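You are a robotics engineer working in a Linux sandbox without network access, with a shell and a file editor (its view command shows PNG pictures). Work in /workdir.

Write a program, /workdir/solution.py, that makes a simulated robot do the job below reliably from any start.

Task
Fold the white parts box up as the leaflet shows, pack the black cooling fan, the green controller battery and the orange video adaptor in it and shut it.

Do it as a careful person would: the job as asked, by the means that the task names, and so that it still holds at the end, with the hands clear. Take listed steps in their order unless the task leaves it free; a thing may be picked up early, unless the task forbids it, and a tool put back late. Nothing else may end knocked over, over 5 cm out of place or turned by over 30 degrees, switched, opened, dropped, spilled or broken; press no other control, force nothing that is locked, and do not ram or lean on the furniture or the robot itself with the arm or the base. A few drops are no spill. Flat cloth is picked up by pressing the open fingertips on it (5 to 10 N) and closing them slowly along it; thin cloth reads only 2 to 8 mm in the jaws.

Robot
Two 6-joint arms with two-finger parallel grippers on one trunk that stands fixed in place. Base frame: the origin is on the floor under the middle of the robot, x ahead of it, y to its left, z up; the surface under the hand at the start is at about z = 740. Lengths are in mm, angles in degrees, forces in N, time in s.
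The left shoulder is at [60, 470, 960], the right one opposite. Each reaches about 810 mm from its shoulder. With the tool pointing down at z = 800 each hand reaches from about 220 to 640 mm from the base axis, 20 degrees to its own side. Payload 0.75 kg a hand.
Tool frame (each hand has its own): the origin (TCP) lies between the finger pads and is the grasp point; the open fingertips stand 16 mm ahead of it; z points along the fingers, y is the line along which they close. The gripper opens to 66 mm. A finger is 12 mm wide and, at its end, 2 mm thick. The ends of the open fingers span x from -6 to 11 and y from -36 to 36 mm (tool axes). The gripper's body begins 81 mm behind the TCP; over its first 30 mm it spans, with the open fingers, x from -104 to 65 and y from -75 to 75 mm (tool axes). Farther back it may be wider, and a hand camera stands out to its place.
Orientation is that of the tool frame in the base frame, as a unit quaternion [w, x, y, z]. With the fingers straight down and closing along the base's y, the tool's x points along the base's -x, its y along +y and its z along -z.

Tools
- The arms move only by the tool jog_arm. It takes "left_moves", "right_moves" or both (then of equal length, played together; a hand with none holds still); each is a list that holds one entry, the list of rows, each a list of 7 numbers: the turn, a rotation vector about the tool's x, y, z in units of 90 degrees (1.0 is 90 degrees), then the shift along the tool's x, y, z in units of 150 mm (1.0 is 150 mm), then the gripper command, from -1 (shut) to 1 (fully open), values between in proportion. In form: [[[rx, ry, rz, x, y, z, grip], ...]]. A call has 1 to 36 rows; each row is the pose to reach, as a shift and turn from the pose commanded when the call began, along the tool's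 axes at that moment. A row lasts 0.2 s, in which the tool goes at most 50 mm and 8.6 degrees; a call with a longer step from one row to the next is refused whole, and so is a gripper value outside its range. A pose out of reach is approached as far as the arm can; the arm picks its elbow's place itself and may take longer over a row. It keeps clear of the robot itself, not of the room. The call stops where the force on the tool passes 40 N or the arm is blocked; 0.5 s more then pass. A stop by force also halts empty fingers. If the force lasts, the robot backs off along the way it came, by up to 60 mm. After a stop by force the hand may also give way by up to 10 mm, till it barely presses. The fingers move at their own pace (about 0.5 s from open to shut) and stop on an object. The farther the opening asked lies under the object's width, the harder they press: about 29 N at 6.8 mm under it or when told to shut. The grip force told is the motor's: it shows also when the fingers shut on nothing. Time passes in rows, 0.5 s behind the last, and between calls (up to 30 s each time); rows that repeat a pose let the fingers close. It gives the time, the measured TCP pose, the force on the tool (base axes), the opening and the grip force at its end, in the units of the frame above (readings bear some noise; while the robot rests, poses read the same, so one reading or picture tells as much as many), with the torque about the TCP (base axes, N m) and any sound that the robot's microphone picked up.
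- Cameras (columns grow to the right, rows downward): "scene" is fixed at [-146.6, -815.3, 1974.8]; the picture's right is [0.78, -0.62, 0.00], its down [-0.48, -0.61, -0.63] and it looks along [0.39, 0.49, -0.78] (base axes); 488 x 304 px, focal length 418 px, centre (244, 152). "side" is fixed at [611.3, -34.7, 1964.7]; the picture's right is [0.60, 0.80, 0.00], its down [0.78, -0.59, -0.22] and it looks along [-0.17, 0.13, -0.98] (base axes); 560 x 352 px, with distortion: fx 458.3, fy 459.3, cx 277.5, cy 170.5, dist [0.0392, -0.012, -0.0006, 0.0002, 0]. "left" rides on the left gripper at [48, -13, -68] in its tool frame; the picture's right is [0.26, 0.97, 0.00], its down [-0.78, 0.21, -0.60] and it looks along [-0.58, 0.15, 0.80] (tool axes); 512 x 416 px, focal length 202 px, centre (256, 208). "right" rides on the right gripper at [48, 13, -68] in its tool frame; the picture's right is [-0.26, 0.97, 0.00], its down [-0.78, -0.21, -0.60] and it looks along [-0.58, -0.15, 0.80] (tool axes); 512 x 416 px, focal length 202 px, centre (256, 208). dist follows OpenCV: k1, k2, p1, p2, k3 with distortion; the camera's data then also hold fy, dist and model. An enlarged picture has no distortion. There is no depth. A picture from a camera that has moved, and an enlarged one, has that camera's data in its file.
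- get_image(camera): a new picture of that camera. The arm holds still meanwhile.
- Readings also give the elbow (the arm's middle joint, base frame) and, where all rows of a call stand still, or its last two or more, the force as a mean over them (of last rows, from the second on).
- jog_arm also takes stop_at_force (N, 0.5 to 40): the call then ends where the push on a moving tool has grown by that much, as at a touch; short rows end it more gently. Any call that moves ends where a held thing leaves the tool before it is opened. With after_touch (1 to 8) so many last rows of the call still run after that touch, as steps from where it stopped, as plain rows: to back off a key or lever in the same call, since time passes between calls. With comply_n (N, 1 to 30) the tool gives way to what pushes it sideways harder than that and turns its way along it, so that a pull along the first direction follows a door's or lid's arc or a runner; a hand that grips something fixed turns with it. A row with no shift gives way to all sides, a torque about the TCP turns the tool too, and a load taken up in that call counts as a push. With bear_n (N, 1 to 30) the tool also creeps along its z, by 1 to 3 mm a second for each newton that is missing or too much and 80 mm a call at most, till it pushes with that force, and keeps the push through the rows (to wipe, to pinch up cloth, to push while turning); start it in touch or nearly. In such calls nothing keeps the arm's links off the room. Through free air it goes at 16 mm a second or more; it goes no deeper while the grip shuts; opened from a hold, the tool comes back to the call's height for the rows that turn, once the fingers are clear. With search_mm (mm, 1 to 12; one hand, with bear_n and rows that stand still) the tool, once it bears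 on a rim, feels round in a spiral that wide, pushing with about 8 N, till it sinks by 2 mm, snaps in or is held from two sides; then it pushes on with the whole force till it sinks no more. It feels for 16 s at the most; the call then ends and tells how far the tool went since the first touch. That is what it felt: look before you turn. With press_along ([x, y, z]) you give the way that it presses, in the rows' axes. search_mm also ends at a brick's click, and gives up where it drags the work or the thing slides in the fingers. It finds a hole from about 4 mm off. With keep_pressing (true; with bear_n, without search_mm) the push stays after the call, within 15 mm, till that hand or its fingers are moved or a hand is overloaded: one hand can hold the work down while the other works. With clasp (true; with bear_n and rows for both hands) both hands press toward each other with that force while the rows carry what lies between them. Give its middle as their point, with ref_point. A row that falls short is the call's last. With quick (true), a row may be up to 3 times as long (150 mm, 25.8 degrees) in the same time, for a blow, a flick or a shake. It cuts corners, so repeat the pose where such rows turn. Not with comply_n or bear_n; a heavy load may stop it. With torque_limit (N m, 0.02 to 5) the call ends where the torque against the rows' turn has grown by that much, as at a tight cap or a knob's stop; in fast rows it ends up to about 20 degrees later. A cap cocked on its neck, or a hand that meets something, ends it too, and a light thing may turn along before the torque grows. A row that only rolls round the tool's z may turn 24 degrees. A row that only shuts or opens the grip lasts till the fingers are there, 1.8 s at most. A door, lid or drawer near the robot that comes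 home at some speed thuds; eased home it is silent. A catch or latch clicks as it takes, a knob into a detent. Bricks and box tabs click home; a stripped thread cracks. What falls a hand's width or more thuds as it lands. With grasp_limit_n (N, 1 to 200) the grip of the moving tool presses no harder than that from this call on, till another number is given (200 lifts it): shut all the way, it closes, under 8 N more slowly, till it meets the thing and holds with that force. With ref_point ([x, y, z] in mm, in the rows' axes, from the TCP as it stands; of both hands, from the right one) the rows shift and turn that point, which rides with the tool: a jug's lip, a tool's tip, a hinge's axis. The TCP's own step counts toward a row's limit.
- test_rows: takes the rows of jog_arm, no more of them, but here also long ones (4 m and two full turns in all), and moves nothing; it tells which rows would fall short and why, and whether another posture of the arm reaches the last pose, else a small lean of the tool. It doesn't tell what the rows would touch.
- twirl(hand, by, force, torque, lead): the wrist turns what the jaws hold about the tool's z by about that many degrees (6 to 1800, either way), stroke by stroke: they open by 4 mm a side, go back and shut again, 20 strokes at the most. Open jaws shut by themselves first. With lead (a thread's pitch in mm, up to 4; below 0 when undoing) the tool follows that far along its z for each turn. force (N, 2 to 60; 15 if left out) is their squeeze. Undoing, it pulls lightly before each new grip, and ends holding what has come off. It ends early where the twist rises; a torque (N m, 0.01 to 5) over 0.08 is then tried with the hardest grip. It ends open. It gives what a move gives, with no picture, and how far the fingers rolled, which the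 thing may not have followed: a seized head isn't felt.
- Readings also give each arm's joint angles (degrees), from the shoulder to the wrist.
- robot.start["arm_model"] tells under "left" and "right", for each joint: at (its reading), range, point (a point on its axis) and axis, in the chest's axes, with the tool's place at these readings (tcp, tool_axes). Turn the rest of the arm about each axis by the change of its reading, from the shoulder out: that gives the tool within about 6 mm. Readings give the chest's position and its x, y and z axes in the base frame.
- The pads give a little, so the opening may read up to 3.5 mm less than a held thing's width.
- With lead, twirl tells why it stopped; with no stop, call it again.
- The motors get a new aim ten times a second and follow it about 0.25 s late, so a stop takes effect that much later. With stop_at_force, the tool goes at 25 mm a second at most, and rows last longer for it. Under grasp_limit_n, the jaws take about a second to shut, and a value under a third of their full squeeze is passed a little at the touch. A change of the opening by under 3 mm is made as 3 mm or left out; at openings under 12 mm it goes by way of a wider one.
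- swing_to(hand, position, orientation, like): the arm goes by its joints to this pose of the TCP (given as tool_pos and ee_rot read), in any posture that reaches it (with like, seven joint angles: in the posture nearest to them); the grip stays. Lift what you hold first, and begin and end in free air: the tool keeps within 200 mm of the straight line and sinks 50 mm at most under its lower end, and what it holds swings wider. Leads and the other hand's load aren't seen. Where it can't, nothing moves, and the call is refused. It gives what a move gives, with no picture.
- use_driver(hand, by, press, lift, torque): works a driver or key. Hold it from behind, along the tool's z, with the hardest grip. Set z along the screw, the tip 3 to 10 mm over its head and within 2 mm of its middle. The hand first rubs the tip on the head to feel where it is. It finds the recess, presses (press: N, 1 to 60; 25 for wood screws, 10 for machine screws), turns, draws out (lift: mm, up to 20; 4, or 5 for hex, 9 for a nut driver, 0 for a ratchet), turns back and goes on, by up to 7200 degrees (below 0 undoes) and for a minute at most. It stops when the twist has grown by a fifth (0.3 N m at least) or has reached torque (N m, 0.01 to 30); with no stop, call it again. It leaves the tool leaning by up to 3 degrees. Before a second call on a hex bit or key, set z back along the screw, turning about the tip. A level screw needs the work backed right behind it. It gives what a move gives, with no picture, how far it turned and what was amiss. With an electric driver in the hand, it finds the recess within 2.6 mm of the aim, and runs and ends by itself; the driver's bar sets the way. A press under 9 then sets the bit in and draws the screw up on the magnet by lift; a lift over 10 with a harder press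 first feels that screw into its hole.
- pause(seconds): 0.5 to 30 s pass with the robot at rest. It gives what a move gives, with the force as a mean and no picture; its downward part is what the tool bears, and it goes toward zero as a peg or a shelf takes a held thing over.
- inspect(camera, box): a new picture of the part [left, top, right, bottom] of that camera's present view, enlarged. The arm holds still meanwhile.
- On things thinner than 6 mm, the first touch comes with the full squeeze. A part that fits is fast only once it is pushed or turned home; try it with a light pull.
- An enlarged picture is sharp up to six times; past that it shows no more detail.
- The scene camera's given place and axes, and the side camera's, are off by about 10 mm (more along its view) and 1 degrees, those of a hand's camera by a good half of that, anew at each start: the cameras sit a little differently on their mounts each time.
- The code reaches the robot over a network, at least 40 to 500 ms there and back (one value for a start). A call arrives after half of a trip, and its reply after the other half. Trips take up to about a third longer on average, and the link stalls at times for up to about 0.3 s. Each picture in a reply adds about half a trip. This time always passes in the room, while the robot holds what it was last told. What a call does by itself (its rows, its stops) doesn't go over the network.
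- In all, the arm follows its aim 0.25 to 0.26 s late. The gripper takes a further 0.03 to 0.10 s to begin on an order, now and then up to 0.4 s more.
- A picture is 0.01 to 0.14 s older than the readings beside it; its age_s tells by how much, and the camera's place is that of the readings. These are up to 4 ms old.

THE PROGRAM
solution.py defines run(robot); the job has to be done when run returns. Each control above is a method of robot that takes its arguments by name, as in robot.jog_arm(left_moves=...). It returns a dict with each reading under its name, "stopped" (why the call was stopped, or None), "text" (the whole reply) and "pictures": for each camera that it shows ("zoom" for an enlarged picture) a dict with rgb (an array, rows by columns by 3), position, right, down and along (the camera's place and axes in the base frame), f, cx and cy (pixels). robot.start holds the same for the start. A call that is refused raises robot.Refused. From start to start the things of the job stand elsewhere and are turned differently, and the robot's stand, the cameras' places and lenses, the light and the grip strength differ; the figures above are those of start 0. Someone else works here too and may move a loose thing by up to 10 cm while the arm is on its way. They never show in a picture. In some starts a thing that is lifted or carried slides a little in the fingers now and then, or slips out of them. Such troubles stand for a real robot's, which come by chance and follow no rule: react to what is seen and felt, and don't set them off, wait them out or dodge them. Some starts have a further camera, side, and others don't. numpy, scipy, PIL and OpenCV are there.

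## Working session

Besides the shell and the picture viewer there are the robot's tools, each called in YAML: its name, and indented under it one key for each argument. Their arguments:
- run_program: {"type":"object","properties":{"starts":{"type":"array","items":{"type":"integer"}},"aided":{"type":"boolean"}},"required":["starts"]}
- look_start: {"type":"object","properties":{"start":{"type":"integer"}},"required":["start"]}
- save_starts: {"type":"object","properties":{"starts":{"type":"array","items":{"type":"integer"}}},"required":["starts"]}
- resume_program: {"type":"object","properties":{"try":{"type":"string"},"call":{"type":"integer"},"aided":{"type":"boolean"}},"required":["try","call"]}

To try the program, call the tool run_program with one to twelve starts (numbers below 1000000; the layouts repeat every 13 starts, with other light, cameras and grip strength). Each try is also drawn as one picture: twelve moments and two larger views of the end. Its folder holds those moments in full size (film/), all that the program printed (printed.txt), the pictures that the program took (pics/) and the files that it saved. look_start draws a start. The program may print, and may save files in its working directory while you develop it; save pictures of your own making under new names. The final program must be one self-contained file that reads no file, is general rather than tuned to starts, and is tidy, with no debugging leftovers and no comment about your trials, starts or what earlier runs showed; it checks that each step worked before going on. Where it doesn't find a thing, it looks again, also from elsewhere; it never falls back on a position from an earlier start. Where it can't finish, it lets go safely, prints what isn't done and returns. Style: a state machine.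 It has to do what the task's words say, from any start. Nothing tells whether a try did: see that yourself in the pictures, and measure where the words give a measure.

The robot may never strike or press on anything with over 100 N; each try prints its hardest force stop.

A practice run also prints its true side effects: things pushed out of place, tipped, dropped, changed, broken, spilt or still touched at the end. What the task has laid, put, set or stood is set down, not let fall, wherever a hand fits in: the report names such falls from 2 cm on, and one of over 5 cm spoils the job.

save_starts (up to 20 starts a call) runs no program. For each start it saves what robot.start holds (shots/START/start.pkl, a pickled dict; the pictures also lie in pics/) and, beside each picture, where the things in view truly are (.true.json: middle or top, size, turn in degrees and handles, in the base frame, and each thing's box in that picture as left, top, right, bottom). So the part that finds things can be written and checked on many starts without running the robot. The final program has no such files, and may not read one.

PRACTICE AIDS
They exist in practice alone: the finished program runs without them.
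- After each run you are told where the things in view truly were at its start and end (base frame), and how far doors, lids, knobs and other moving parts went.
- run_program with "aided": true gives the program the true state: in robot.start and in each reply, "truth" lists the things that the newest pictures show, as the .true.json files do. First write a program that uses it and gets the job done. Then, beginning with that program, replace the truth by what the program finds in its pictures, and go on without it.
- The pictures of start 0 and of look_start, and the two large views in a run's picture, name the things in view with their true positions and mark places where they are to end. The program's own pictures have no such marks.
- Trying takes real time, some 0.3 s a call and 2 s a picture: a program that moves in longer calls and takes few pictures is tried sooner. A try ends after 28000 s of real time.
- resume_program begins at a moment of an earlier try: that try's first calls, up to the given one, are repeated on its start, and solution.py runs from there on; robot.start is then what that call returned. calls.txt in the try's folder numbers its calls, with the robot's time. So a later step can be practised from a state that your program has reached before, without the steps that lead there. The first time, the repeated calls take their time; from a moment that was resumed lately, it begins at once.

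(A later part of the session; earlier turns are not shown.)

```bash
cd /workdir; ls; wc -l src/* dev/*; cat src/a_geom.py src/b_box.py
```

```text
__pycache__
cal
dev
pics
runs
shots
solution.py
src
start0
tmp
   150 src/a_geom.py
   148 src/b_box.py
   217 src/c_vision.py
   282 src/d_arm.py
   126 src/e_calib.py
    96 src/f_stage.py
   202 src/g_fold.py
    54 src/h_ears.py
    89 src/i_front.py
    37 src/j_lid.py
    46 src/k_pack.py
   119 src/x_dev.py
    13 dev/body.py
    20 dev/dry.py
    16 dev/e1.py
    24 dev/e10.py
    47 dev/e11.py
    48 dev/e12.py
    14 dev/e2.py
    26 dev/e3.py
    20 dev/e4.py
    25 dev/e5.py
    24 dev/e6.py
    22 dev/e7.py
    24 dev/e8.py
    34 dev/e9.py
     6 dev/f1.py
    15 dev/f10.py
    15 dev/f11.py
     6 dev/f12.py
    12 dev/f13.py
    14 dev/f14.py
    25 dev/f15.py
    40 dev/f16.py
    14 dev/f2.py
    17 dev/f3.py
    18 dev/f4.py
     8 dev/f5.py
    11 dev/f6.py
     7 dev/f7.py
    11 dev/f8.py
    16 dev/f9.py
    24 dev/g1.py
    24 dev/kin.py
   126 dev/lib.py
     2 dev/mk.sh
    30 dev/model.py
  2364 total
import contextlib
import copy
import re

import cv2
import numpy as np
from scipy.ndimage import map_coordinates
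from scipy.optimize import least_squares
from scipy.spatial.transform import Rotation

# ---------------------------------------------------------------- geometry (mm, degrees, N)

X, Y, Z = np.eye(3)
TABLE = 740.0


def vec(*values):
    return np.array(values, float)


def unit(v):
    v = np.asarray(v, float)
    return v / np.linalg.norm(v, axis=-1, keepdims=True)


def sin(angle):
    return np.sin(np.radians(angle))


def cos(angle):
    return np.cos(np.radians(angle))


def wrap(angle, period=360.0):
    return (angle + period / 2) % period - period / 2


def rot(axis, angle):
    x, y, z = unit(axis)
    k = np.array([[0, -z, y], [z, 0, -x], [-y, x, 0]])
    return np.eye(3) + sin(angle) * k + (1 - cos(angle)) * (k @ k)


def rotvec(R):
    return np.degrees(Rotation.from_matrix(R).as_rotvec())


def from_rotvec(v):
    return Rotation.from_rotvec(np.radians(v)).as_matrix()


def from_quat(q):
    return Rotation.from_quat([q[1], q[2], q[3], q[0]]).as_matrix()


def to_quat(R):
    return np.roll(Rotation.from_matrix(R).as_quat(), 1).tolist()


def orthonormal(M):
    u, _, vt = np.linalg.svd(M)
    return u @ vt


def frame(z, y):
    """The axes of a tool whose fingers point along z and close along y."""
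    z = unit(z)
    y = unit(y - z * np.dot(y, z))
    return np.column_stack([np.cross(y, z), y, z])


class Failed(Exception):
    """A step did not work."""


class Stopped(Failed):
    """The robot ended a move because it met too much force."""


class Chain:
    """Kinematics of one arm, from the robot's own model of it."""
    JOINTS = [0, 1, 3, 4, 5, 6]

    def __init__(self, model, chest):
        self.zero = np.array(model['at'], float)[self.JOINTS]
        self.range = np.array(model['range'], float)[self.JOINTS]
        self.points = np.array(model['point'])[self.JOINTS] + chest
        self.axes = unit(np.array(model['axis'])[self.JOINTS])
        self.tcp = np.array(model['tcp']) + chest
        self.tool = orthonormal(np.array(model['tool_axes']).T)
        self.offsets, self.upright = np.zeros(6), self.links(np.zeros(6))

    def corrected(self, error):
        """The arm as it truly is. error: joint offsets, shift and turn of the base, shift and turn of the tool."""
        new, turn, shoulder = copy.copy(self), from_rotvec(error[9:12]), self.points[1]
        new.zero, new.offsets = self.zero - error[:6], error[:6]
        new.points = (self.points - shoulder) @ turn.T + shoulder + error[6:9]
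        new.axes = self.axes @ turn.T
        new.tcp = turn @ (self.tcp + self.tool @ error[12:15] - shoulder) + shoulder + error[6:9]
        new.tool = turn @ self.tool @ from_rotvec(error[15:18])
        return new

    def links(self, q):
        """The tool's pose, and the place and axis of each joint."""
        R, t, points, axes = np.eye(3), np.zeros(3), [], []
        for point, axis, angle in zip(self.points, self.axes, q - self.zero):
            points.append(R @ point + t)
            axes.append(R @ axis)
            turn = rot(axis, angle)
            t, R = t + R @ (point - turn @ point), R @ turn
        return R @ self.tcp + t, R @ self.tool, np.array(points), np.array(axes)

    def pose(self, q):
        return self.links(q)[:2]

    def solve(self, p, R, q):
        """The joint angles near q for a pose, and by how much they miss it."""
        q = np.array(q, float)
        for _ in range(40):
            here, axes_here, points, axes = self.links(q)
            miss = np.r_[p - here, 3 * rotvec(R @ axes_here.T)]
            if np.abs(miss).max() < 0.01:
                break
            J = np.vstack([np.radians(np.cross(axes, here - points).T), 3 * axes.T])
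            step = np.linalg.solve(J.T @ J + 1e-3 * np.eye(6), J.T @ miss)
            q += step * min(1, 15 / np.abs(step).max())
        return q, np.abs(miss).max()

    def estimate(self, p, R, longest=np.inf):
        """Nearly the joint angles for each of many poses, with the elbow up (nan where the wrist would be too far
        from the shoulder)."""
        tcp, tool, joints, axes = self.upright
        upper = joints[2] - joints[1]
        a, b = np.linalg.norm(upper), np.linalg.norm(joints[4] - joints[2])
        wrist = p - np.linalg.norm(tcp - joints[4]) * R[..., 2] - joints[1]
        span = np.linalg.norm(wrist, axis=-1)
        heading, lean = np.arctan2(wrist[..., 1], wrist[..., 0]), np.arccos(wrist[..., 2] / span)
        shoulder = lean - np.arccos(np.clip((a * a + span ** 2 - b * b) / (2 * a * span), -1, 1))
        shoulder -= np.arctan2(upper[0], upper[2])
        forearm = lean + np.arccos(np.clip((b * b + span ** 2 - a * a) / (2 * b * span), -1, 1))
        turn = Rotation.from_euler('ZY', np.c_[heading.ravel(), forearm.ravel()]).as_matrix()
        M = (turn.transpose(0, 2, 1) @ R.reshape(-1, 3, 3) @ tool.T).reshape(R.shape)
        q = np.stack([heading, shoulder, forearm - shoulder, np.arctan2(M[..., 1, 2], M[..., 0, 2]),
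                      np.arccos(np.clip(M[..., 2, 2], -1, 1)), np.arctan2(M[..., 2, 1], -M[..., 2, 0])], -1)
        q = wrap(np.degrees(q) * np.sign(axes.sum(1)) - self.offsets)
        return np.where(span[..., None] < min(a + b, longest), q, np.nan)

    def margin(self, q):
        return np.nan_to_num(np.minimum(q - self.range[:, 0], self.range[:, 1] - q).min(-1), nan=-90)


# ---------------------------------------------------------------- the box

CARD = 2.8


def mirrored(outline):
    return [(-u, v) for u, v in reversed(outline)]


def symmetric(outline):
    return outline + mirrored(outline)


SIDE = [(86.5, -73.2), (131, -73.2), (131, 73.2), (86.5, 73.2)]
FRONT_EAR = [(89, -73.2), (89, -131.3), (119, -131.3), (129, -113), (129, -73.2)]
BACK_EAR = [(129, 73.2), (129, 106.5), (118, 125.6), (89, 125.6), (89, 73.2)]
WING = [(81.7, 129), (91, 133.5), (100, 142), (110, 155), (118.8, 169), (118.8, 244), (81.7, 257.3)]
SLOT = [(29.7, -72.5), (29.7, -67.5), (66.5, -67.5), (66.5, -72.5)]

# The flat blank in the floor's axes (u across, v toward the lid).
# name: the panel it hangs on, the middle of the crease, the way from there onto it, the outline
PANELS = {
    'floor': (None, (0, 0), (0, 1), symmetric([(86.5, -76.6), (86.5, 76.6)])),
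    'side+': ('floor', (86.5, 0), (1, 0), SIDE),
    'side-': ('floor', (-86.5, 0), (-1, 0), mirrored(SIDE)),
    'front ear+': ('side+', (109, -73.2), (0, -1), FRONT_EAR),
    'front ear-': ('side-', (-109, -73.2), (0, -1), mirrored(FRONT_EAR)),
    'back ear+': ('side+', (109, 73.2), (0, 1), BACK_EAR),
    'back ear-': ('side-', (-109, 73.2), (0, 1), mirrored(BACK_EAR)),
    'front': ('floor', (0, -76.6), (0, -1), symmetric([(86.5, -121.7), (86.5, -76.6)])),
    'top': ('front', (0, -121.7), (0, -1), symmetric([(83.5, -128.4), (83.5, -121.7)])),
    'inner': ('top', (0, -128.4), (0, -1),
              symmetric([(31, -171), (31.5, -174), (64, -174), (64.5, -171), (80.4, -171), (83.5, -128.4)])),
    'back': ('floor', (0, 76.6), (0, 1), symmetric([(86, 76.6), (86, 121.7)])),
    'lid': ('back', (0, 121.7), (0, 1), symmetric([(81.7, 121.7), (81.7, 264.8)])),
    'wing+': ('lid', (81.7, 203), (1, 0), WING),
    'wing-': ('lid', (-81.7, 203), (-1, 0), mirrored(WING)),
    'flap': ('lid', (0, 264.8), (0, 1), symmetric([(77, 264.8), (65.5, 301.3)])),
}


def ancestry(name):
    return [name] + ancestry(PANELS[name][0]) if name else []


def outline_samples(name, step=4.0):
    """Points along a panel's outline: place, outward normal, and whether the card is cut there."""
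    shapes = [np.float32(panel[3]) for panel in PANELS.values()]
    _, crease, way, outline = PANELS[name]
    rows = []
    for loop in [outline] + ([SLOT, mirrored(SLOT)] if name == 'floor' else []):
        for a, b in zip(np.array(loop, float), np.roll(loop, -1, axis=0)):
            normal, count = unit(b - a)[::-1] * (1, -1), int(np.linalg.norm(b - a) // step)
            for point in a + (b - a) * (np.arange(count)[:, None] + 0.5) / count:
                beyond = tuple(map(float, point + normal / 2))
                cut = loop is not outline or not any(cv2.pointPolygonTest(s, beyond, False) > 0 for s in shapes)
                if cut or abs(np.dot(point - crease, way)) < 0.1:
                    rows.append([*point, CARD / 2, *normal, 0, cut])
    rows = np.array(rows)
    return rows[:, :3], rows[:, 3:6], rows[:, 6] > 0


def convex(outline):
    """The outward normals of an outline's convex hull, and how far out each side lies."""
    hull = cv2.convexHull(np.float32(outline))[:, 0]
    normals = unit(np.roll(hull, -1, axis=0) - hull)[:, ::-1] * (1, -1)
    return normals, (hull * normals).sum(1)


SAMPLES = {name: outline_samples(name) for name in PANELS}
HULLS = {name: convex(panel[3]) for name, panel in PANELS.items()}
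CARRIED = {name: [other for other in PANELS if name in ancestry(other)] for name in PANELS}


class Box:
    """Where the box lies and how far each crease is folded."""

    def __init__(self, x, y, yaw):
        self.middle, self.yaw = vec(x, y, TABLE), yaw
        self.angle = {name: 0.0 for name in PANELS}

    @property
    def axes(self):
        return rot(Z, self.yaw)

    def at(self, u, v, height=0.0):
        return self.middle + self.axes @ (u, v, height)

    def local(self, point):
        return (point - self.middle) @ self.axes

    def placed(self, x, y, yaw):
        new = Box(x, y, yaw)
        new.angle = dict(self.angle)
        return new

    def frames(self):
        """For each panel, the turn and shift that take its flat coordinates into the room."""
        frames = {'floor': (self.axes, self.middle)}
        for name, (parent, crease, way, _) in list(PANELS.items())[1:]:
            turn, pivot = rot(np.cross((*way, 0), Z), self.angle[name]), vec(*crease, CARD / 2)
            R, t = frames[parent]
            frames[name] = R @ turn, R @ (pivot - turn @ pivot) + t
        return frames

    def spheres(self):
        """The box's outlines as spheres, to keep clear of."""
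        points = np.vstack([SAMPLES[name][0][::4] @ R.T + t for name, (R, t) in self.frames().items()])
        return np.c_[points, np.full(len(points), 6.0)]

    def hides(self, eye, points):
        """Which of the points the card hides from the eye."""
        hidden = np.zeros(len(points), bool)
        for name, (R, t) in self.frames().items():
            start, ends = (eye - t) @ R - Z * CARD / 2, (points - t) @ R - Z * CARD / 2
            behind = ends[:, 2] * np.sign(start[2]) < -0.6 * CARD
            hits = start[:2] + (ends[behind] - start)[:, :2] * (start[2] / (start[2] - ends[behind, 2:]))
            hidden[behind] |= (hits @ HULLS[name][0].T - HULLS[name][1]).max(1) < 1.5
        return hidden

    def edges(self, eye, names=PANELS):
        """The edges of these panels that show from the eye: points, tangents, the way to the darker side, whether
        that way is certain, and the panel of each."""
        parts, frames = [], self.frames()
        for name in names:
            (points, normals, cut), (R, t) = SAMPLES[name], frames[name]
            points, normals = points @ R.T + t, normals @ R.T
            inside = np.sign(R[:, 2] @ (eye - points[0]))
            face, bend = R[:, 2] * inside, np.tan(np.radians(min(self.angle[name], 100) / 2))
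            rim_shows = cut & (((eye - points) * normals).sum(1) > 0)
            on_table = cut & (points[:, 2] < TABLE + 2 * CARD) & (abs(face[2]) > 0.98)
            tangents, panel = np.cross(face, normals), np.full(len(cut), name, object)
            near = points + (face - normals * ~cut[:, None] * bend * max(inside, -0.4)) * CARD / 2
            columns = near, tangents, np.where(rim_shows[:, None], normals - face, normals), rim_shows | on_table, panel
            parts.append([column[cut | (self.angle[name] > 35)] for column in columns])
            wide = rim_shows & ((unit(eye - points) * normals).sum(1) > 0.45) & (points[:, 2] > TABLE + 2 * CARD)
            columns = points - face * CARD / 2, tangents, face + 0 * normals, wide, panel
            parts.append([column[wide] for column in columns])
        columns = [np.concatenate(column) for column in zip(*parts)]
        shown = ~self.hides(eye, columns[0])
        return [column[shown] for column in columns]

    def turning(self, name, points):
        """How far these points move for a degree of folding at that panel's crease."""
        (parent, crease, way, _), frames = PANELS[name], self.frames()
        R, t = frames[parent]
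        return np.radians(np.cross(R @ np.cross((*way, 0), Z), points - (R @ (*crease, CARD / 2) + t)))
```

```bash
cd /workdir; cat src/c_vision.py
```

```text
# ---------------------------------------------------------------- vision

class View:
    """A picture, with the place and the axes (right, down, along) of its camera."""

    def __init__(self, picture, place=None, axes=None):
        self.rgb, self.focal = picture['rgb'], picture['f']
        self.centre = vec(picture['cx'], picture['cy']) - 0.5
        told = np.column_stack([picture['right'], picture['down'], picture['along']])
        self.place = np.array(picture['position'], float) if place is None else place
        self.axes = orthonormal(told) if axes is None else axes
        grey = cv2.GaussianBlur(self.rgb.astype(np.float32).mean(2), (0, 0), 0.7)
        self.grey = grey / np.percentile(grey, 88)
        dark = cv2.morphologyEx(np.uint8(self.grey < 0.38), cv2.MORPH_OPEN, np.ones((7, 7), np.uint8))
        self.usable = cv2.erode(1 - dark, np.ones((7, 7), np.uint8), borderValue=0)
        self.slope = np.dstack([cv2.Sobel(self.grey, cv2.CV_32F, *d, scale=1 / 8) for d in ((1, 0), (0, 1))])
        self.slope *= self.usable[..., None] / (np.linalg.norm(self.slope, axis=2, keepdims=True) + 0.03)

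    def project(self, points):
        seen = (points - self.place) @ self.axes
        return seen[..., :2] / np.maximum(seen[..., 2:], 1.0) * self.focal + self.centre

    def ray_to(self, pixels, height):
        """Where the rays through these pixels reach that height."""
        rays = np.concatenate([(pixels - self.centre) / self.focal, np.ones_like(pixels[..., :1])], -1) @ self.axes.T
        return self.place + rays * (height - self.place[2]) / np.minimum(rays[..., 2:], -1e-3)

    def sample(self, image, pixels, order=1):
        return map_coordinates(image, [pixels[..., 1], pixels[..., 0]], order=order)

    def normals(self, points, tangents, darker):
        """The edges' pixels, and their normals in the picture, toward the darker side."""
        pixels = self.project(points)
        normals = unit(self.project(points + tangents * 0.3) - pixels + 1e-9)[:, ::-1] * (1, -1)
        side = ((self.project(points + darker * 0.3) - pixels) * normals).sum(1)
        return pixels, normals * np.where(side < 0, -1, 1)[:, None]

    def steps(self, pixels, normals, certain, reach, masked=True, least=0.02):
        """How far along its normal the picture's edge lies from each pixel (nan if there is none)."""
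        offsets = np.arange(-reach - 0.75, reach + 0.76, 0.25)
        line = pixels[:, None] + normals[:, None] * offsets[:, None]
        grey = self.sample(self.grey, line)
        drop = grey[:, :-4] - grey[:, 4:]
        drop = np.where(certain[:, None], drop, np.abs(drop))
        if masked:
            drop *= self.sample(self.usable, line[:, 2:-2], 0)
        before, here, after = drop[:, :-2], drop[:, 1:-1], drop[:, 2:]
        peaks = (here >= before) & (here > after) & (here > least)
        score = peaks * np.minimum(here, 4 * least) * np.exp(-(offsets[3:-3] / reach) ** 2)
        best = score.argmax(1)
        return np.where(score.max(1) > 0, offsets[3:-3][best], np.nan)

    def leverage(self, points, normals):
        """By how many pixels along its normal each point moves for a millimetre in the room."""
        seen = (points - self.place) @ self.axes
        depth = np.maximum(seen[:, 2:], 1.0)
        return np.c_[normals, -(normals * seen[:, :2] / depth).sum(1)] * self.focal / depth @ self.axes.T

    def move(self, shift, turn):
        self.place, self.axes = self.place + shift, from_rotvec(turn) @ self.axes


def twist_columns(points, leverage, pivot):
    """Pixels moved for a shift (mm) and for a turn about the pivot (degrees)."""
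    return np.c_[leverage, np.radians(np.cross(points - pivot, leverage))]


def robust_step(J, offsets, reach, prior, moved):
    """One Gauss-Newton step that ignores stray edges and keeps the total near zero by the prior's information."""
    found = ~np.isnan(offsets)
    J, offsets, step = J[found], offsets[found], np.zeros(len(moved))
    noise = max(0.7, reach / 3)
    for _ in range(4):
        weight = 1 / (noise ** 2 + (offsets - J @ step) ** 2) ** 2 * noise ** 2
        information = J.T @ (J * weight[:, None])
        step = np.linalg.solve(information + prior, J.T @ (weight * offsets) - prior @ moved)
    return step, information


class EdgeMap:
    """The edges of a view, blurred to about that many millimetres, for scoring guesses."""

    def __init__(self, view, box, blur):
        self.view = view
        sigma = max(0.8, 0.6 * blur * view.focal / np.linalg.norm(box.middle - view.place))
        x, y = np.moveaxis(view.slope, 2, 0)
        layers = cv2.GaussianBlur(np.dstack([x, y, x * x - y * y, 2 * x * y]), (0, 0), sigma)
        self.layers = np.pad(layers, ((1, 1), (1, 1), (0, 0)))

    def score(self, box, names, shifts=np.zeros((1, 3)), every=1):
        """How well these panels of the box fit the picture, for each of the shifts."""
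        view = self.view
        points, tangents, darker, certain, _ = (column[::every] for column in box.edges(view.place, names))
        (x, y), pixels = view.normals(points, tangents, darker)[1].T, view.project(points + shifts[:, None])
        length = np.minimum(np.linalg.norm(view.project(points + tangents) - view.project(points), axis=1), 1)
        pattern = np.where(certain, [-x, -y, 0 * x, 0 * x], [0 * x, 0 * x, x * x - y * y, 2 * x * y]) * length
        column, row = np.moveaxis(np.clip(pixels + 1.5, 0, vec(*self.layers.shape[1::-1]) - 1).astype(int), 2, 0)
        return np.einsum('spk,kp->s', self.layers[row, column], pattern)


def search_box(views, box, shift, turn, step, count=1, names=PANELS):
    """The best places for the box within that shift and turn of where it is thought to be."""
    maps = [EdgeMap(view, box, step) for view in views]
    steps, turns = np.arange(-(shift // step), shift // step + 1) * step, step / 3
    shifts, found = np.stack(np.meshgrid(steps, steps, [0.0]), -1).reshape(-1, 3), []
    for yaw in box.yaw + np.arange(-(turn // turns), turn // turns + 1) * turns:
        score = sum(edges.score(box.placed(*box.middle[:2], yaw), names, shifts, 1 + int(step // 4)) for edges in maps)
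        found.append((score.max(), *(box.middle + shifts[score.argmax()])[:2], yaw))
    return [box.placed(*place) for _, *place in sorted(found, reverse=True)[:count]]


def search_angle(views, box, name, low, high):
    """Sets a crease to the angle within that range which fits the pictures best. The wall's top goes with the inner
    wall."""
    maps, angles, scores = [EdgeMap(view, box, 1.5) for view in views], np.arange(low, high + 1, 2.0), []
    hinges = ('top', 'inner') if name == 'inner' else (name,)
    for angle in angles:
        box.angle.update(dict.fromkeys(hinges, angle / len(hinges)))
        scores.append(sum(edges.score(box, CARRIED[name])[0] for edges in maps))
    box.angle.update(dict.fromkeys(hinges, angles[np.argmax(scores)] / len(hinges)))


def refine_box(views, box, reaches, spreads):
    """Moves and folds the box till it fits the pictures. Gives for each panel how many of its edge points show, and
    how many of them fit."""
    names = list(PANELS)[1:]
    prior = np.diag(1 / np.r_[15, 15, 0.8, 0.2, 0.2, 6, [spreads.get(name, 1.0) for name in names]] ** 2)
    views, moved = [copy.copy(view) for view in views], np.zeros(len(prior))
    for reach in reaches:
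        rows, offsets, panels = [], [], []
        for view in views:
            points, leverage, distances, owners = measure_edges(view, box, reach)
            folds = [(box.turning(name, points) * leverage).sum(1) * np.isin(owners, CARRIED[name]) for name in names]
            rows.append(np.c_[twist_columns(points, leverage, box.middle), np.transpose(folds)])
            offsets, panels = np.r_[offsets, distances], np.r_[panels, owners]
        step = robust_step(np.vstack(rows), offsets, reach, prior, moved)[0]
        moved += step
        box.middle[:2], box.yaw = box.middle[:2] + step[:2], box.yaw + step[5]
        for name, change in zip(names, step[6:]):
            box.angle[name] += change
        for view in views:
            tilt = -vec(*step[3:5], 0)
            view.move(np.cross(np.radians(tilt), view.place - box.middle) - Z * step[2], tilt)
    return {name: (np.sum(panels == name), np.sum(np.abs(offsets[panels == name]) < 1.0)) for name in PANELS}


def fit_box(views, box, folded, shift=24, turn=9):
    """The box as the views show it, with the number of edge points that show and fit on each panel. folded: the
    range of angles for each crease that has been worked on."""
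    steady = [name for name in PANELS if not any(name in CARRIED[other] for other in folded)]
    spreads, fits = {name: 8.0 for name in PANELS if name not in steady}, []
    for guess in search_box(views, box, shift, turn, 4 if shift < 50 else 9, 3, steady):
        guess = search_box(views, guess, 5, 1.5, 1.5, 1, steady)[0]
        for name, limits in list(folded.items()) * len(folded):
            search_angle(views, guess, name, *limits)
        counts = refine_box(views, guess, (4, 3, 2, 2), spreads)
        fits.append((sum(3 * fitting - shown for shown, fitting in counts.values()), guess, counts))
    return max(fits, key=lambda fit: fit[0])[1:]


def measure_edges(view, box, reach):
    """The box's edges in the picture: points, leverage, distance to the true edge, and panels."""
    points, tangents, darker, certain, names = box.edges(view.place)
    pixels, normals = view.normals(points, tangents, darker)
    use = view.sample(view.usable, pixels, 0) > 0
    offsets = view.steps(pixels[use], normals[use], certain[use], reach)
    return points[use], view.leverage(points[use], normals[use]), offsets, names[use]


def fit_camera(view, box, reaches):
    """Moves the view's camera till the box fits its picture. Gives the number of edge points that fit,
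    their share, and the information that they hold."""
    prior, moved = np.diag(1 / vec(40, 40, 40, 8, 8, 8) ** 2), np.zeros(6)
    for reach in reaches:
        points, leverage, offsets, _ = measure_edges(view, box, reach)
        step, information = robust_step(-twist_columns(points, leverage, view.place), offsets, reach, prior, moved)
        view.move(step[:3], step[3:])
        moved += step
    fitting = np.sum(np.abs(offsets) < 0.8)
    return fitting, fitting / max(len(offsets), 1), information


def finger_outline(opening):
    """The outline of the fingertips as the hand's camera sees it, in the tool's axes."""
    rows = []
    for side in (-1, 1):
        inside = vec(0, side * (opening / 2 + 2), 6)
        for start, way, lengths in (((7.0, 0.3, 16), (0.213, 0.414, -1), np.arange(2, 30, 1.5)),
                                    ((-3.2, 0, 16), (-0.324, 0.081, -1), np.arange(2, 30, 1.5)),
                                    ((-3.2, 0, 16), (1, 0, 0), np.linspace(1.5, 8.7, 6))):
            for length in lengths:
                point = (np.add(start, np.multiply(way, length)) + Y * opening / 2) * (1, side, 1)
                rows.append([*point, *np.multiply(way, (1, side, 1)), *(inside - point)])
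    return np.hsplit(np.array(rows), 3)


def fit_mount(shots, place, axes):
    """Where a hand's camera sits on the tool, from pictures of the fingers, and the share of their outline that
    fits. shots: (picture, opening)."""
    prior, fits = np.diag(1 / vec(9, 6, 9, 0.4, 0.4, 0.4) ** 2), []
    for depth in (0, -12, 12):
        views = [(View(picture, place + depth * axes[:, 2], axes), finger_outline(w)) for picture, w in shots]
        moved = np.r_[depth * axes[:, 2], 0, 0, 0]
        for reach in (16, 16, 12, 8, 5, 3, 2, 2):
            rows, offsets = [], []
            for view, (points, tangents, darker) in views:
                pixels, normals = view.normals(points, tangents, darker)
                offsets.append(view.steps(pixels, normals, np.ones(len(points), bool), reach, False, 0.1))
                rows.append(-twist_columns(points, view.leverage(points, normals), view.place))
            step = robust_step(np.vstack(rows), np.concatenate(offsets), reach, prior, moved)[0]
            moved += step
            for view, _ in views:
                view.move(step[:3], step[3:])
        fits.append((view.place, view.axes, np.mean(np.abs(np.concatenate(offsets)) < 0.8)))
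    return max(fits, key=lambda fit: fit[2])
```

```bash
cd /workdir; cat src/d_arm.py src/e_calib.py
```

```text
# ---------------------------------------------------------------- the arms

TIP = vec(2, 0, 16)                                 # between the fingertips, in the tool's axes
OPEN = 66.0
STIFFNESS = vec(65, 265, 255, 85, 150, 30)          # of each joint, N m per radian
SAG = vec(0, 0.137, 0.11, 0.6, 0.3, 0)              # degrees per N m of the arm's weight
FRICTION = vec(0.09, 0.29, 0.24, 0.18, 0.22, 0.2)   # degrees, without load
MOST_FELT = 28.0                                    # force and friction together stay well under the robot's stop
STAND_FRONT, STAND_TOP, BASE_RADIUS = 185.0, 835.0, 125.0
TABLE_END = 475.0


def hand_spheres(side, opening):
    """The hand as spheres (x, y, z, radius) in the tool's axes: the fingers first."""
    spheres = [(x, k * (opening / 2 + y), z, r) for k in (-1, 1)
               for x, y, z, r in ((2, 1, 12, 4), (2, 4, 2, 6), (1, 8, -12, 9), (0, 14, -30, 13), (-3, 21, -55, 19))]
    spheres += [(x, y, -103, 22) for x in (-12, 8) for y in (-55, -28, 0, 28, 55)]
    spheres += [(-50, 0, -120, 20), (-80, 0, -108, 28), (53, -13 * side, -75, 16), (35, -8 * side, -98, 10),
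                (0, 0, -140, 30), (0, 0, -175, 30)]
    return np.array(spheres, float)


def gap(a, b):
    return (np.linalg.norm(a[:, None, :3] - b[:, :3], axis=2) - a[:, None, 3] - b[:, 3]).min()


class Arm:
    """One arm: what it reads, where it truly is, and what it has been told."""

    def __init__(self, name, start):
        self.name, self.side = name, 1 if name == 'left' else -1
        self.chain = self.true = Chain(start['arm_model'][name], np.array(start['chest position']))
        self.read(start)
        view = View(start['pictures'][name])
        self.mount = (view.place - self.reading[0]) @ self.reading[1], self.reading[1].T @ view.axes
        self.sightings, self.error = [], np.zeros(18)
        self.grip, self.heading, self.command = float(np.clip(self.opening, 0, OPEN)), np.zeros(6), self.reading
        self.stay()

    def read(self, reply):
        self.reading = np.array(reply[self.name + '_tool_pos']), from_quat(reply[self.name + '_ee_rot'])
        self.q = self.chain.solve(*self.reading, np.array(reply[self.name + '_joint angles'])[Chain.JOINTS])[0]
        self.force = np.array(reply[self.name + '_force'])
        self.opening, self.squeeze = reply[self.name + '_opening'], reply[self.name + '_grasp_force']

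    def stay(self):
        """Takes the measured pose as the commanded one."""
        self.goal_q, self.push, self.trim = self.q.copy(), np.zeros(3), np.zeros(6)

    def at(self, point=TIP):
        p, R = self.true.pose(self.q)
        return p + R @ point

    @property
    def axes(self):
        return self.true.pose(self.q)[1]

    def goal(self, point=TIP):
        p, R = self.true.pose(self.goal_q)
        return p + R @ point

    @property
    def goal_axes(self):
        return self.true.pose(self.goal_q)[1]

    def camera(self, q, chain=None):
        p, R = (chain or self.true).pose(q)
        return p + R @ self.mount[0], R @ self.mount[1]

    def spheres(self, q, opening=OPEN):
        p, R, joints, _ = self.true.links(q)
        hand = hand_spheres(self.side, opening)
        links = [(*(joints[a] + (joints[b] - joints[a]) * t), r)
                 for a, b, r in ((1, 2, 38), (2, 4, 33)) for t in np.linspace(0.2, 1, 8)]
        return np.vstack([np.c_[hand[:, :3] @ R.T + p, hand[:, 3]], links])

    def posture(self, tip, R):
        """The joint angles that reach this pose with room to spare, or None."""
        q = self.true.estimate(tip - R @ TIP, R)
        if self.true.margin(q) > 0:
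            q, miss = self.true.solve(tip - R @ TIP, R, q)
            if miss < 0.1 and self.true.margin(q) > 1.5 and q[4] > 5:
                return q
        return None

    def give(self, q):
        """By how many degrees each joint gives for a newton at the fingertips, along each axis of the room."""
        p, R, joints, axes = self.true.links(q)
        return np.degrees(np.cross(axes, p + R @ TIP - joints) / 1000 / STIFFNESS[:, None])

    def sag(self, q):
        """By how many degrees each joint gives under the arm's weight."""
        p, R, joints, axes = self.true.links(q)
        masses = ((0.69, joints[2], 2), (0.58, joints[4], 4), (0.8, p - 110 * R[:, 2], 6))
        return SAG * 9.81e-3 * sum(mass * np.cross(axes, point - joints)[:, 2] * (np.arange(6) < count)
                                   for mass, point, count in masses)

    def aim(self, q, push):
        """The joint command that brings the soft arm to q and makes it push with that force."""
        self.heading = np.clip(self.heading + (q - self.goal_q) / 0.08, -1, 1)
        self.goal_q, self.push = q, push
        axes, give = self.true.links(q)[3], self.give(q)
        load = self.sag(q) + give @ push
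        rub = (FRICTION + 0.5 * np.abs(load)) * self.heading
        if np.any(push):
            wrench = np.c_[give, np.degrees(axes / STIFFNESS[:, None]) * 0.1]
            felt = push + np.linalg.solve(wrench.T @ wrench + 1e-5 * np.eye(6), wrench.T @ rub)[:3]
            along = felt @ unit(push)
            rub -= give @ unit(push) * max(0, along - np.sqrt(max(MOST_FELT ** 2 - felt @ felt + along ** 2, 150)))
        return q + load + rub + self.trim


class Path:
    """Rows of a fifth of a second for one arm, from its present goal on."""

    def __init__(self, arm):
        self.arm, self.rows = arm, []
        self.q, self.grip, self.push = arm.goal_q, arm.grip, arm.push

    def to(self, place=None, axes=None, grip=None, push=None, point=TIP, speed=120, turn=30, rows=1):
        """Takes that point of the tool straight to the place, while the tool turns to the axes."""
        p, R = self.arm.true.pose(self.q)
        start, first_grip, first_push = p + R @ point, self.grip, self.push
        shift = np.zeros(3) if place is None else place - start
        spin = np.zeros(3) if axes is None else rotvec(R.T @ axes)
        self.grip = first_grip if grip is None else float(np.clip(grip, 0, OPEN))
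        self.push = first_push if push is None else np.asarray(push, float)
        count = max(rows, int(np.ceil(max(np.linalg.norm(shift) / speed, np.linalg.norm(spin) / turn,
                                          np.linalg.norm(self.push - first_push) / 40) * 5 - 1e-3)))
        for share in np.arange(1, count + 1) / count:
            now = R @ from_rotvec(spin * share)
            self.q, miss = self.arm.true.solve(start + shift * share - now @ point, now, self.q)
            if miss > 1 or self.arm.true.margin(self.q) < 0.5:
                raise Failed(f'the {self.arm.name} arm cannot reach {np.round(start + shift * share)} {self.q} {miss}')
            self.rows.append((self.q, first_grip + (self.grip - first_grip) * share,
                              first_push + (self.push - first_push) * share))
        return self

    def swing(self, goal):
        """Goes to these joint angles, all joints together."""
        shares = np.linspace(0, 1, 41)
        poses = [self.arm.true.pose(self.q + (goal - self.q) * share) for share in shares]
        steps = [max(np.linalg.norm(p1 - p0) / 40, np.linalg.norm(rotvec(R0.T @ R1)) / 7.8, np.abs(goal - self.q).max() / 560)
                 for (p0, R0), (p1, R1) in zip(poses, poses[1:])]
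        lengths = np.r_[0, np.cumsum(steps)]
        for share in np.interp(np.linspace(0, lengths[-1], int(lengths[-1]) + 2)[1:], lengths, shares):
            self.rows.append((self.q + (goal - self.q) * share, self.grip, self.push))
        self.q = self.rows[-1][0]
        return self

    def by(self, shift, **options):
        p, R = self.arm.true.pose(self.q)
        return self.to(p + R @ TIP + shift, **options)

    def wait(self, seconds):
        return self.to(rows=int(round(seconds * 5)))


class Rig:
    """Both arms and the cameras."""

    def __init__(self, robot):
        self.robot, self.box = robot, None
        self.left, self.right = self.arms = Arm('left', robot.start), Arm('right', robot.start)
        for arm in self.arms:
            self.restate(arm)

    def other(self, arm):
        return self.right if arm is self.left else self.left

    def call(self, tool, **arguments):
        try:
            reply = getattr(self.robot, tool)(**arguments)
        except self.robot.Refused as refusal:
            raise Failed(f'{tool} was refused: {refusal}')
        if 'left_tool_pos' in reply:
            for arm in self.arms:
                arm.read(reply)
        return reply

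    def play(self, path, **options):
        """Plays the path. What shifts between the jaws as the card folds is no reason to stop."""
        arm, waiting = path.arm, list(path.rows)
        while waiting:
            (p0, R0), rows = arm.command, []
            for q, arm.grip, push in waiting[:36]:
                p, R = arm.chain.pose(arm.aim(q, push))
                spin = rotvec(arm.command[1].T @ R)
                R = arm.command[1] @ from_rotvec(spin * min(1, 8.5 / (np.linalg.norm(spin) + 1e-9)))
                p = arm.command[0] + (p - arm.command[0]) * min(1, 49 / (np.linalg.norm(p - arm.command[0]) + 1e-9))
                arm.command = p, R
                rows.append([*(rotvec(R0.T @ R) / 90).tolist(), *((p - p0) @ R0 / 150).tolist(), arm.grip / 33 - 1])
            reply = self.call('jog_arm', **{arm.name + '_moves': [rows]}, **options)
            shifted = re.search(r'in row (\d+).*held thing left', reply['stopped'] or '')
            if reply['stopped']:
                self.restate(self.other(arm))
                self.go(self.other(arm))
            if reply['stopped'] or 'out of reach' in reply['text']:
                self.restate(arm)
                if not shifted:
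                    arm.stay()
                    raise Stopped(reply['stopped']) if reply['stopped'] else Failed('a pose was out of reach')
            waiting = waiting[max(1, int(shifted[1]) - 1) if shifted else 36:]

    def restate(self, arm):
        """Makes the commanded pose known again: the rows of a move count from it, and no reading tells it."""
        arm.command = arm.chain.pose(arm.q + arm.sag(arm.q))
        self.call('swing_to', hand=arm.name, position=arm.command[0].tolist(), orientation=to_quat(arm.command[1]),
                  like=np.insert(arm.q, 2, 0).tolist())

    def go(self, arm, place=None, axes=None, **options):
        self.play(Path(arm).to(place, axes, **options))

    def insist(self, arm, tolerance=1.2, most=12.0):
        """Commands the soft arm beyond its goal, by no more than so many millimetres, till it truly stands there."""
        for _ in range(4):
            if np.linalg.norm(arm.at() - arm.goal()) < tolerance:
                return True
            arm.trim = arm.trim + 0.7 * (arm.goal_q - arm.q)
            p, R = arm.true.pose(arm.goal_q + arm.trim)
            arm.trim *= min(1, most / np.linalg.norm(p + R @ TIP - arm.goal()))
            self.go(arm, rows=2)
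        return np.linalg.norm(arm.at() - arm.goal()) < 2 * tolerance

    def pause(self, seconds):
        self.call('pause', seconds=seconds)

    def picture(self, camera):
        return self.call('get_image', camera=camera)['pictures'][camera]

    def view(self, arm):
        picture = self.picture(arm.name)
        return View(picture, *arm.camera(arm.q))

    def room_gap(self, arm, centres, radii):
        """How far these spheres keep from the stand, the arm's own base and the leaflet."""
        x, y, z = np.moveaxis(centres, -1, 0)
        shoulder = arm.true.points[1]
        gaps = (np.hypot(np.maximum(x - STAND_FRONT, 0), np.maximum(z - STAND_TOP, 0)),
                np.hypot(x - shoulder[0], y - shoulder[1]) - BASE_RADIUS, self.far_limit + 0.35 * (z - TABLE) - x)
        return (np.min(gaps, axis=0) - radii).min(-1)

    def clearance(self, arm, q, things=None):
        """How far the arm keeps from the room, the things on the table and the other arm."""
        spheres, other = arm.spheres(q, arm.grip), self.other(arm)
        hand = spheres[:-16]
        gaps = [(hand[:, 2] - hand[:, 3]).min() - TABLE - 18, self.room_gap(arm, hand[:, :3], hand[:, 3]),
                gap(spheres, other.spheres(other.goal_q, other.grip)) - 15]
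        return min(gaps + ([] if things is None else [gap(hand, things)]))

    far_limit = 620.0

    def travel(self, arm, q):
        """Goes through free air to these joint angles, by way of higher poses where the direct way is not clear."""
        things = None if self.box is None else self.box.spheres()
        need = min(15, self.clearance(arm, arm.goal_q, things) - 2, self.clearance(arm, q, things) - 2)

        def raised(start, lift):
            p, R = arm.true.pose(start)
            toward = unit((arm.true.points[1] - p) * (1, 1, 0)) if p[0] > 400 else np.zeros(3)
            return arm.true.solve(p + lift * (Z + toward / 3), R, start)[0]

        for up, down in ((0, 0), (70, 0), (0, 70), (70, 70), (150, 70), (70, 150), (150, 150), (230, 230)):
            route = [arm.goal_q] + [raised(arm.goal_q, up)] * bool(up) + [raised(q, down)] * bool(down) + [q]
            if all(arm.true.margin(b) > 1 and self.clearance(arm, a + (b - a) * share, things) >= need
                   for a, b in zip(route, route[1:]) for share in np.linspace(0, 1, 2 + int(np.abs(b - a).max() / 5))):
                path, arm.trim = Path(arm), np.zeros(6)
                for stop in route[1:]:
                    path.swing(stop)
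                return self.play(path)
        raise Failed(f'the {arm.name} arm has no clear way')

    def reach(self, arm, tip, axes):
        q = arm.posture(tip, axes)
        if q is None:
            raise Failed(f'the {arm.name} arm cannot reach {np.round(tip)}')
        self.travel(arm, q)

    def park(self, arm):
        self.reach(arm, vec(320, 520 * arm.side, TABLE + 270), frame(-Z, Y))


# ---------------------------------------------------------------- calibration on the flat blank

ERROR_SPREAD = np.r_[np.full(6, 4.0), np.full(3, 6.0), np.full(3, 0.7), np.full(3, 1.5), np.full(3, 0.4)]
VIEWS_PER_ARM = 10


def find_blank(rig):
    """The flat blank as the scene camera shows it, and that camera's picture."""
    picture = rig.picture('scene')
    view = View(picture)
    box = search_box([view], search_box([view], Box(440, 120, 0), 360, 180, 15)[0], 15, 6, 4)[0]
    count, share, _ = fit_camera(view, box, (3, 2, 2))
    if count < 250 or share < 0.75:
        raise Failed('the flat box does not show in the scene camera')
    return box, picture


def calibrate_mount(rig, arm):
    """Learns the camera's place on the hand; tells whether the fingers showed clearly enough for it."""
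    shots = []
    for grip in (OPEN / 2, OPEN):
        rig.play(Path(arm).to(grip=grip).wait(0.6))
        shots.append((rig.picture(arm.name), arm.opening))
    place, axes, share = fit_mount(shots, *arm.mount)
    if share > 0.75:
        arm.mount = place, axes
    return share > 0.75


def survey_postures(rig, arm, usable, random):
    """Postures, as unlike each other as may be, from which the hand's camera sees much of the blank."""
    view, box, found = copy.copy(usable), rig.box, []
    points = box.edges(box.at(0, 0, 1000))[0]
    for _ in range(4000):
        axes = frame(vec(*random.uniform(-0.9, 0.9, 2), -1), rot(Z, random.uniform(0, 360)) @ X)
        along = axes @ arm.mount[1][:, 2]
        if along[2] > -0.6:
            continue
        view.axes = axes @ arm.mount[1]
        view.place = box.at(*random.uniform(-170, 170, 2) + (0, 65)) + along / along[2] * random.uniform(170, 320)
        seen = np.mean(view.sample(view.usable, view.project(points), 0))
        tool = view.place - axes @ arm.mount[0]
        if seen < 0.55 or np.linalg.norm(tool - 175 * axes[:, 2] - arm.true.points[1]) > 600:
            continue
        q = arm.posture(tool + axes @ TIP, axes)
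        if q is not None and q[4] > 12 and abs(q[3]) < 100 and arm.true.margin(q) > 6 and rig.clearance(arm, q) > 45:
            backdrop = view.ray_to(view.project(finger_outline(OPEN)[0] @ axes.T + tool), TABLE)
            found.append((seen - along[2] + np.mean((backdrop[:, 0] > 260) & (backdrop[:, 1] < TABLE_END)), q))
        if len(found) >= 70:
            break
    chosen = [max(found, key=lambda entry: entry[0])[1]] if found else []
    while len(chosen) < min(len(found), VIEWS_PER_ARM + 4):
        chosen.append(max((q for _, q in found), key=lambda q: min(
            np.linalg.norm((q - other) * (1, 1.5, 1, 0.7, 1, 0.3)) for other in chosen)))
    return chosen


def sight_blank(view, box, roughly):
    """The camera's pose in the blank's axes and its weight in the fit, or None if the blank is not recognised."""
    fits = []
    for guess in search_box([view], box, *((110, 14, 10, 4) if roughly else (30, 4, 6, 2))):
        trial = copy.copy(view)
        trial.place, trial.axes = box.at(*guess.local(view.place)), box.axes @ guess.axes.T @ view.axes
        fits.append((*fit_camera(trial, box, (12, 12, 9, 7, 5, 3, 2, 2)), trial))
    count, share, information, view = max(fits, key=lambda fit: fit[0])
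    if count < 120 or share < 0.75:
        return None
    turn = np.kron(np.eye(2), box.axes)
    spread = np.linalg.inv(turn.T @ information @ turn + 1e-6 * np.eye(6)) + np.diag(vec(.3, .3, .3, .08, .08, .08) ** 2)
    return box.local(view.place), box.axes.T @ view.axes, np.linalg.cholesky(np.linalg.inv(spread)).T


def fit_arms(rig, rough):
    """Finds both arms' errors and the blank's place from all sightings; gives each sighting's misfit."""
    def misfits(x):
        box, rows = Box(*x[:3]), []
        for arm, error in zip(rig.arms, x[3:].reshape(2, -1)):
            chain = arm.chain.corrected(error)
            for q, place, axes, weight in arm.sightings:
                here, axes_here = arm.camera(q, chain)
                rows.append(weight @ np.r_[box.local(here) - place, rotvec(box.axes.T @ axes_here @ axes.T)])
        return np.array(rows)

    expected = np.r_[rough.middle[:2], rough.yaw, np.zeros(36)]
    spread = np.r_[30, 30, 2, ERROR_SPREAD, ERROR_SPREAD]

    def residuals(x):
        rows = misfits(x)
        return np.r_[(rows / (1 + (rows ** 2).mean(1, keepdims=True) / 9) ** 0.25).ravel(), (x - expected) / spread]

    start = np.r_[rig.box.middle[:2], rig.box.yaw, rig.left.error, rig.right.error]
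    x = least_squares(residuals, start, x_scale=spread, method='lm', max_nfev=240, ftol=1e-3).x
    rig.box = Box(*x[:3])
    for arm, error in zip(rig.arms, x[3:].reshape(2, -1)):
        arm.error, arm.true = error, arm.chain.corrected(error)
    return np.sqrt((misfits(x) ** 2).mean(1))


def calibrate(rig):
    """Learns where the hands truly are, by looking at the flat blank from many sides."""
    for arm in reversed(rig.arms):
        rig.park(arm)
    rough, scene = find_blank(rig)
    rig.box, random = rough, np.random.default_rng(0)
    for arm in reversed(rig.arms):
        arm.sightings, mounted = [], False
        for q in survey_postures(rig, arm, rig.view(arm), random):
            rig.travel(arm, q)
            mounted = mounted or calibrate_mount(rig, arm)
            sighting = sight_blank(rig.view(arm), rig.box, len(arm.sightings) < 4)
            if sighting:
                arm.sightings.append((arm.q, *sighting))
                if len(arm.sightings) in (1, 2, 4, 6):
                    fit_arms(rig, rough)
            if len(arm.sightings) == VIEWS_PER_ARM:
                break
        if len(arm.sightings) < 6 or not mounted:
            raise Failed(f'the {arm.name} camera has too few views of the box')
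        if arm is rig.right:
            rig.park(arm)
    misfit = fit_arms(rig, rough)
    rig.note('misfit', misfit, rig.left.error, rig.right.error)
    if np.median(misfit) > 2.5:
        raise Failed('the views of the box do not agree')
```

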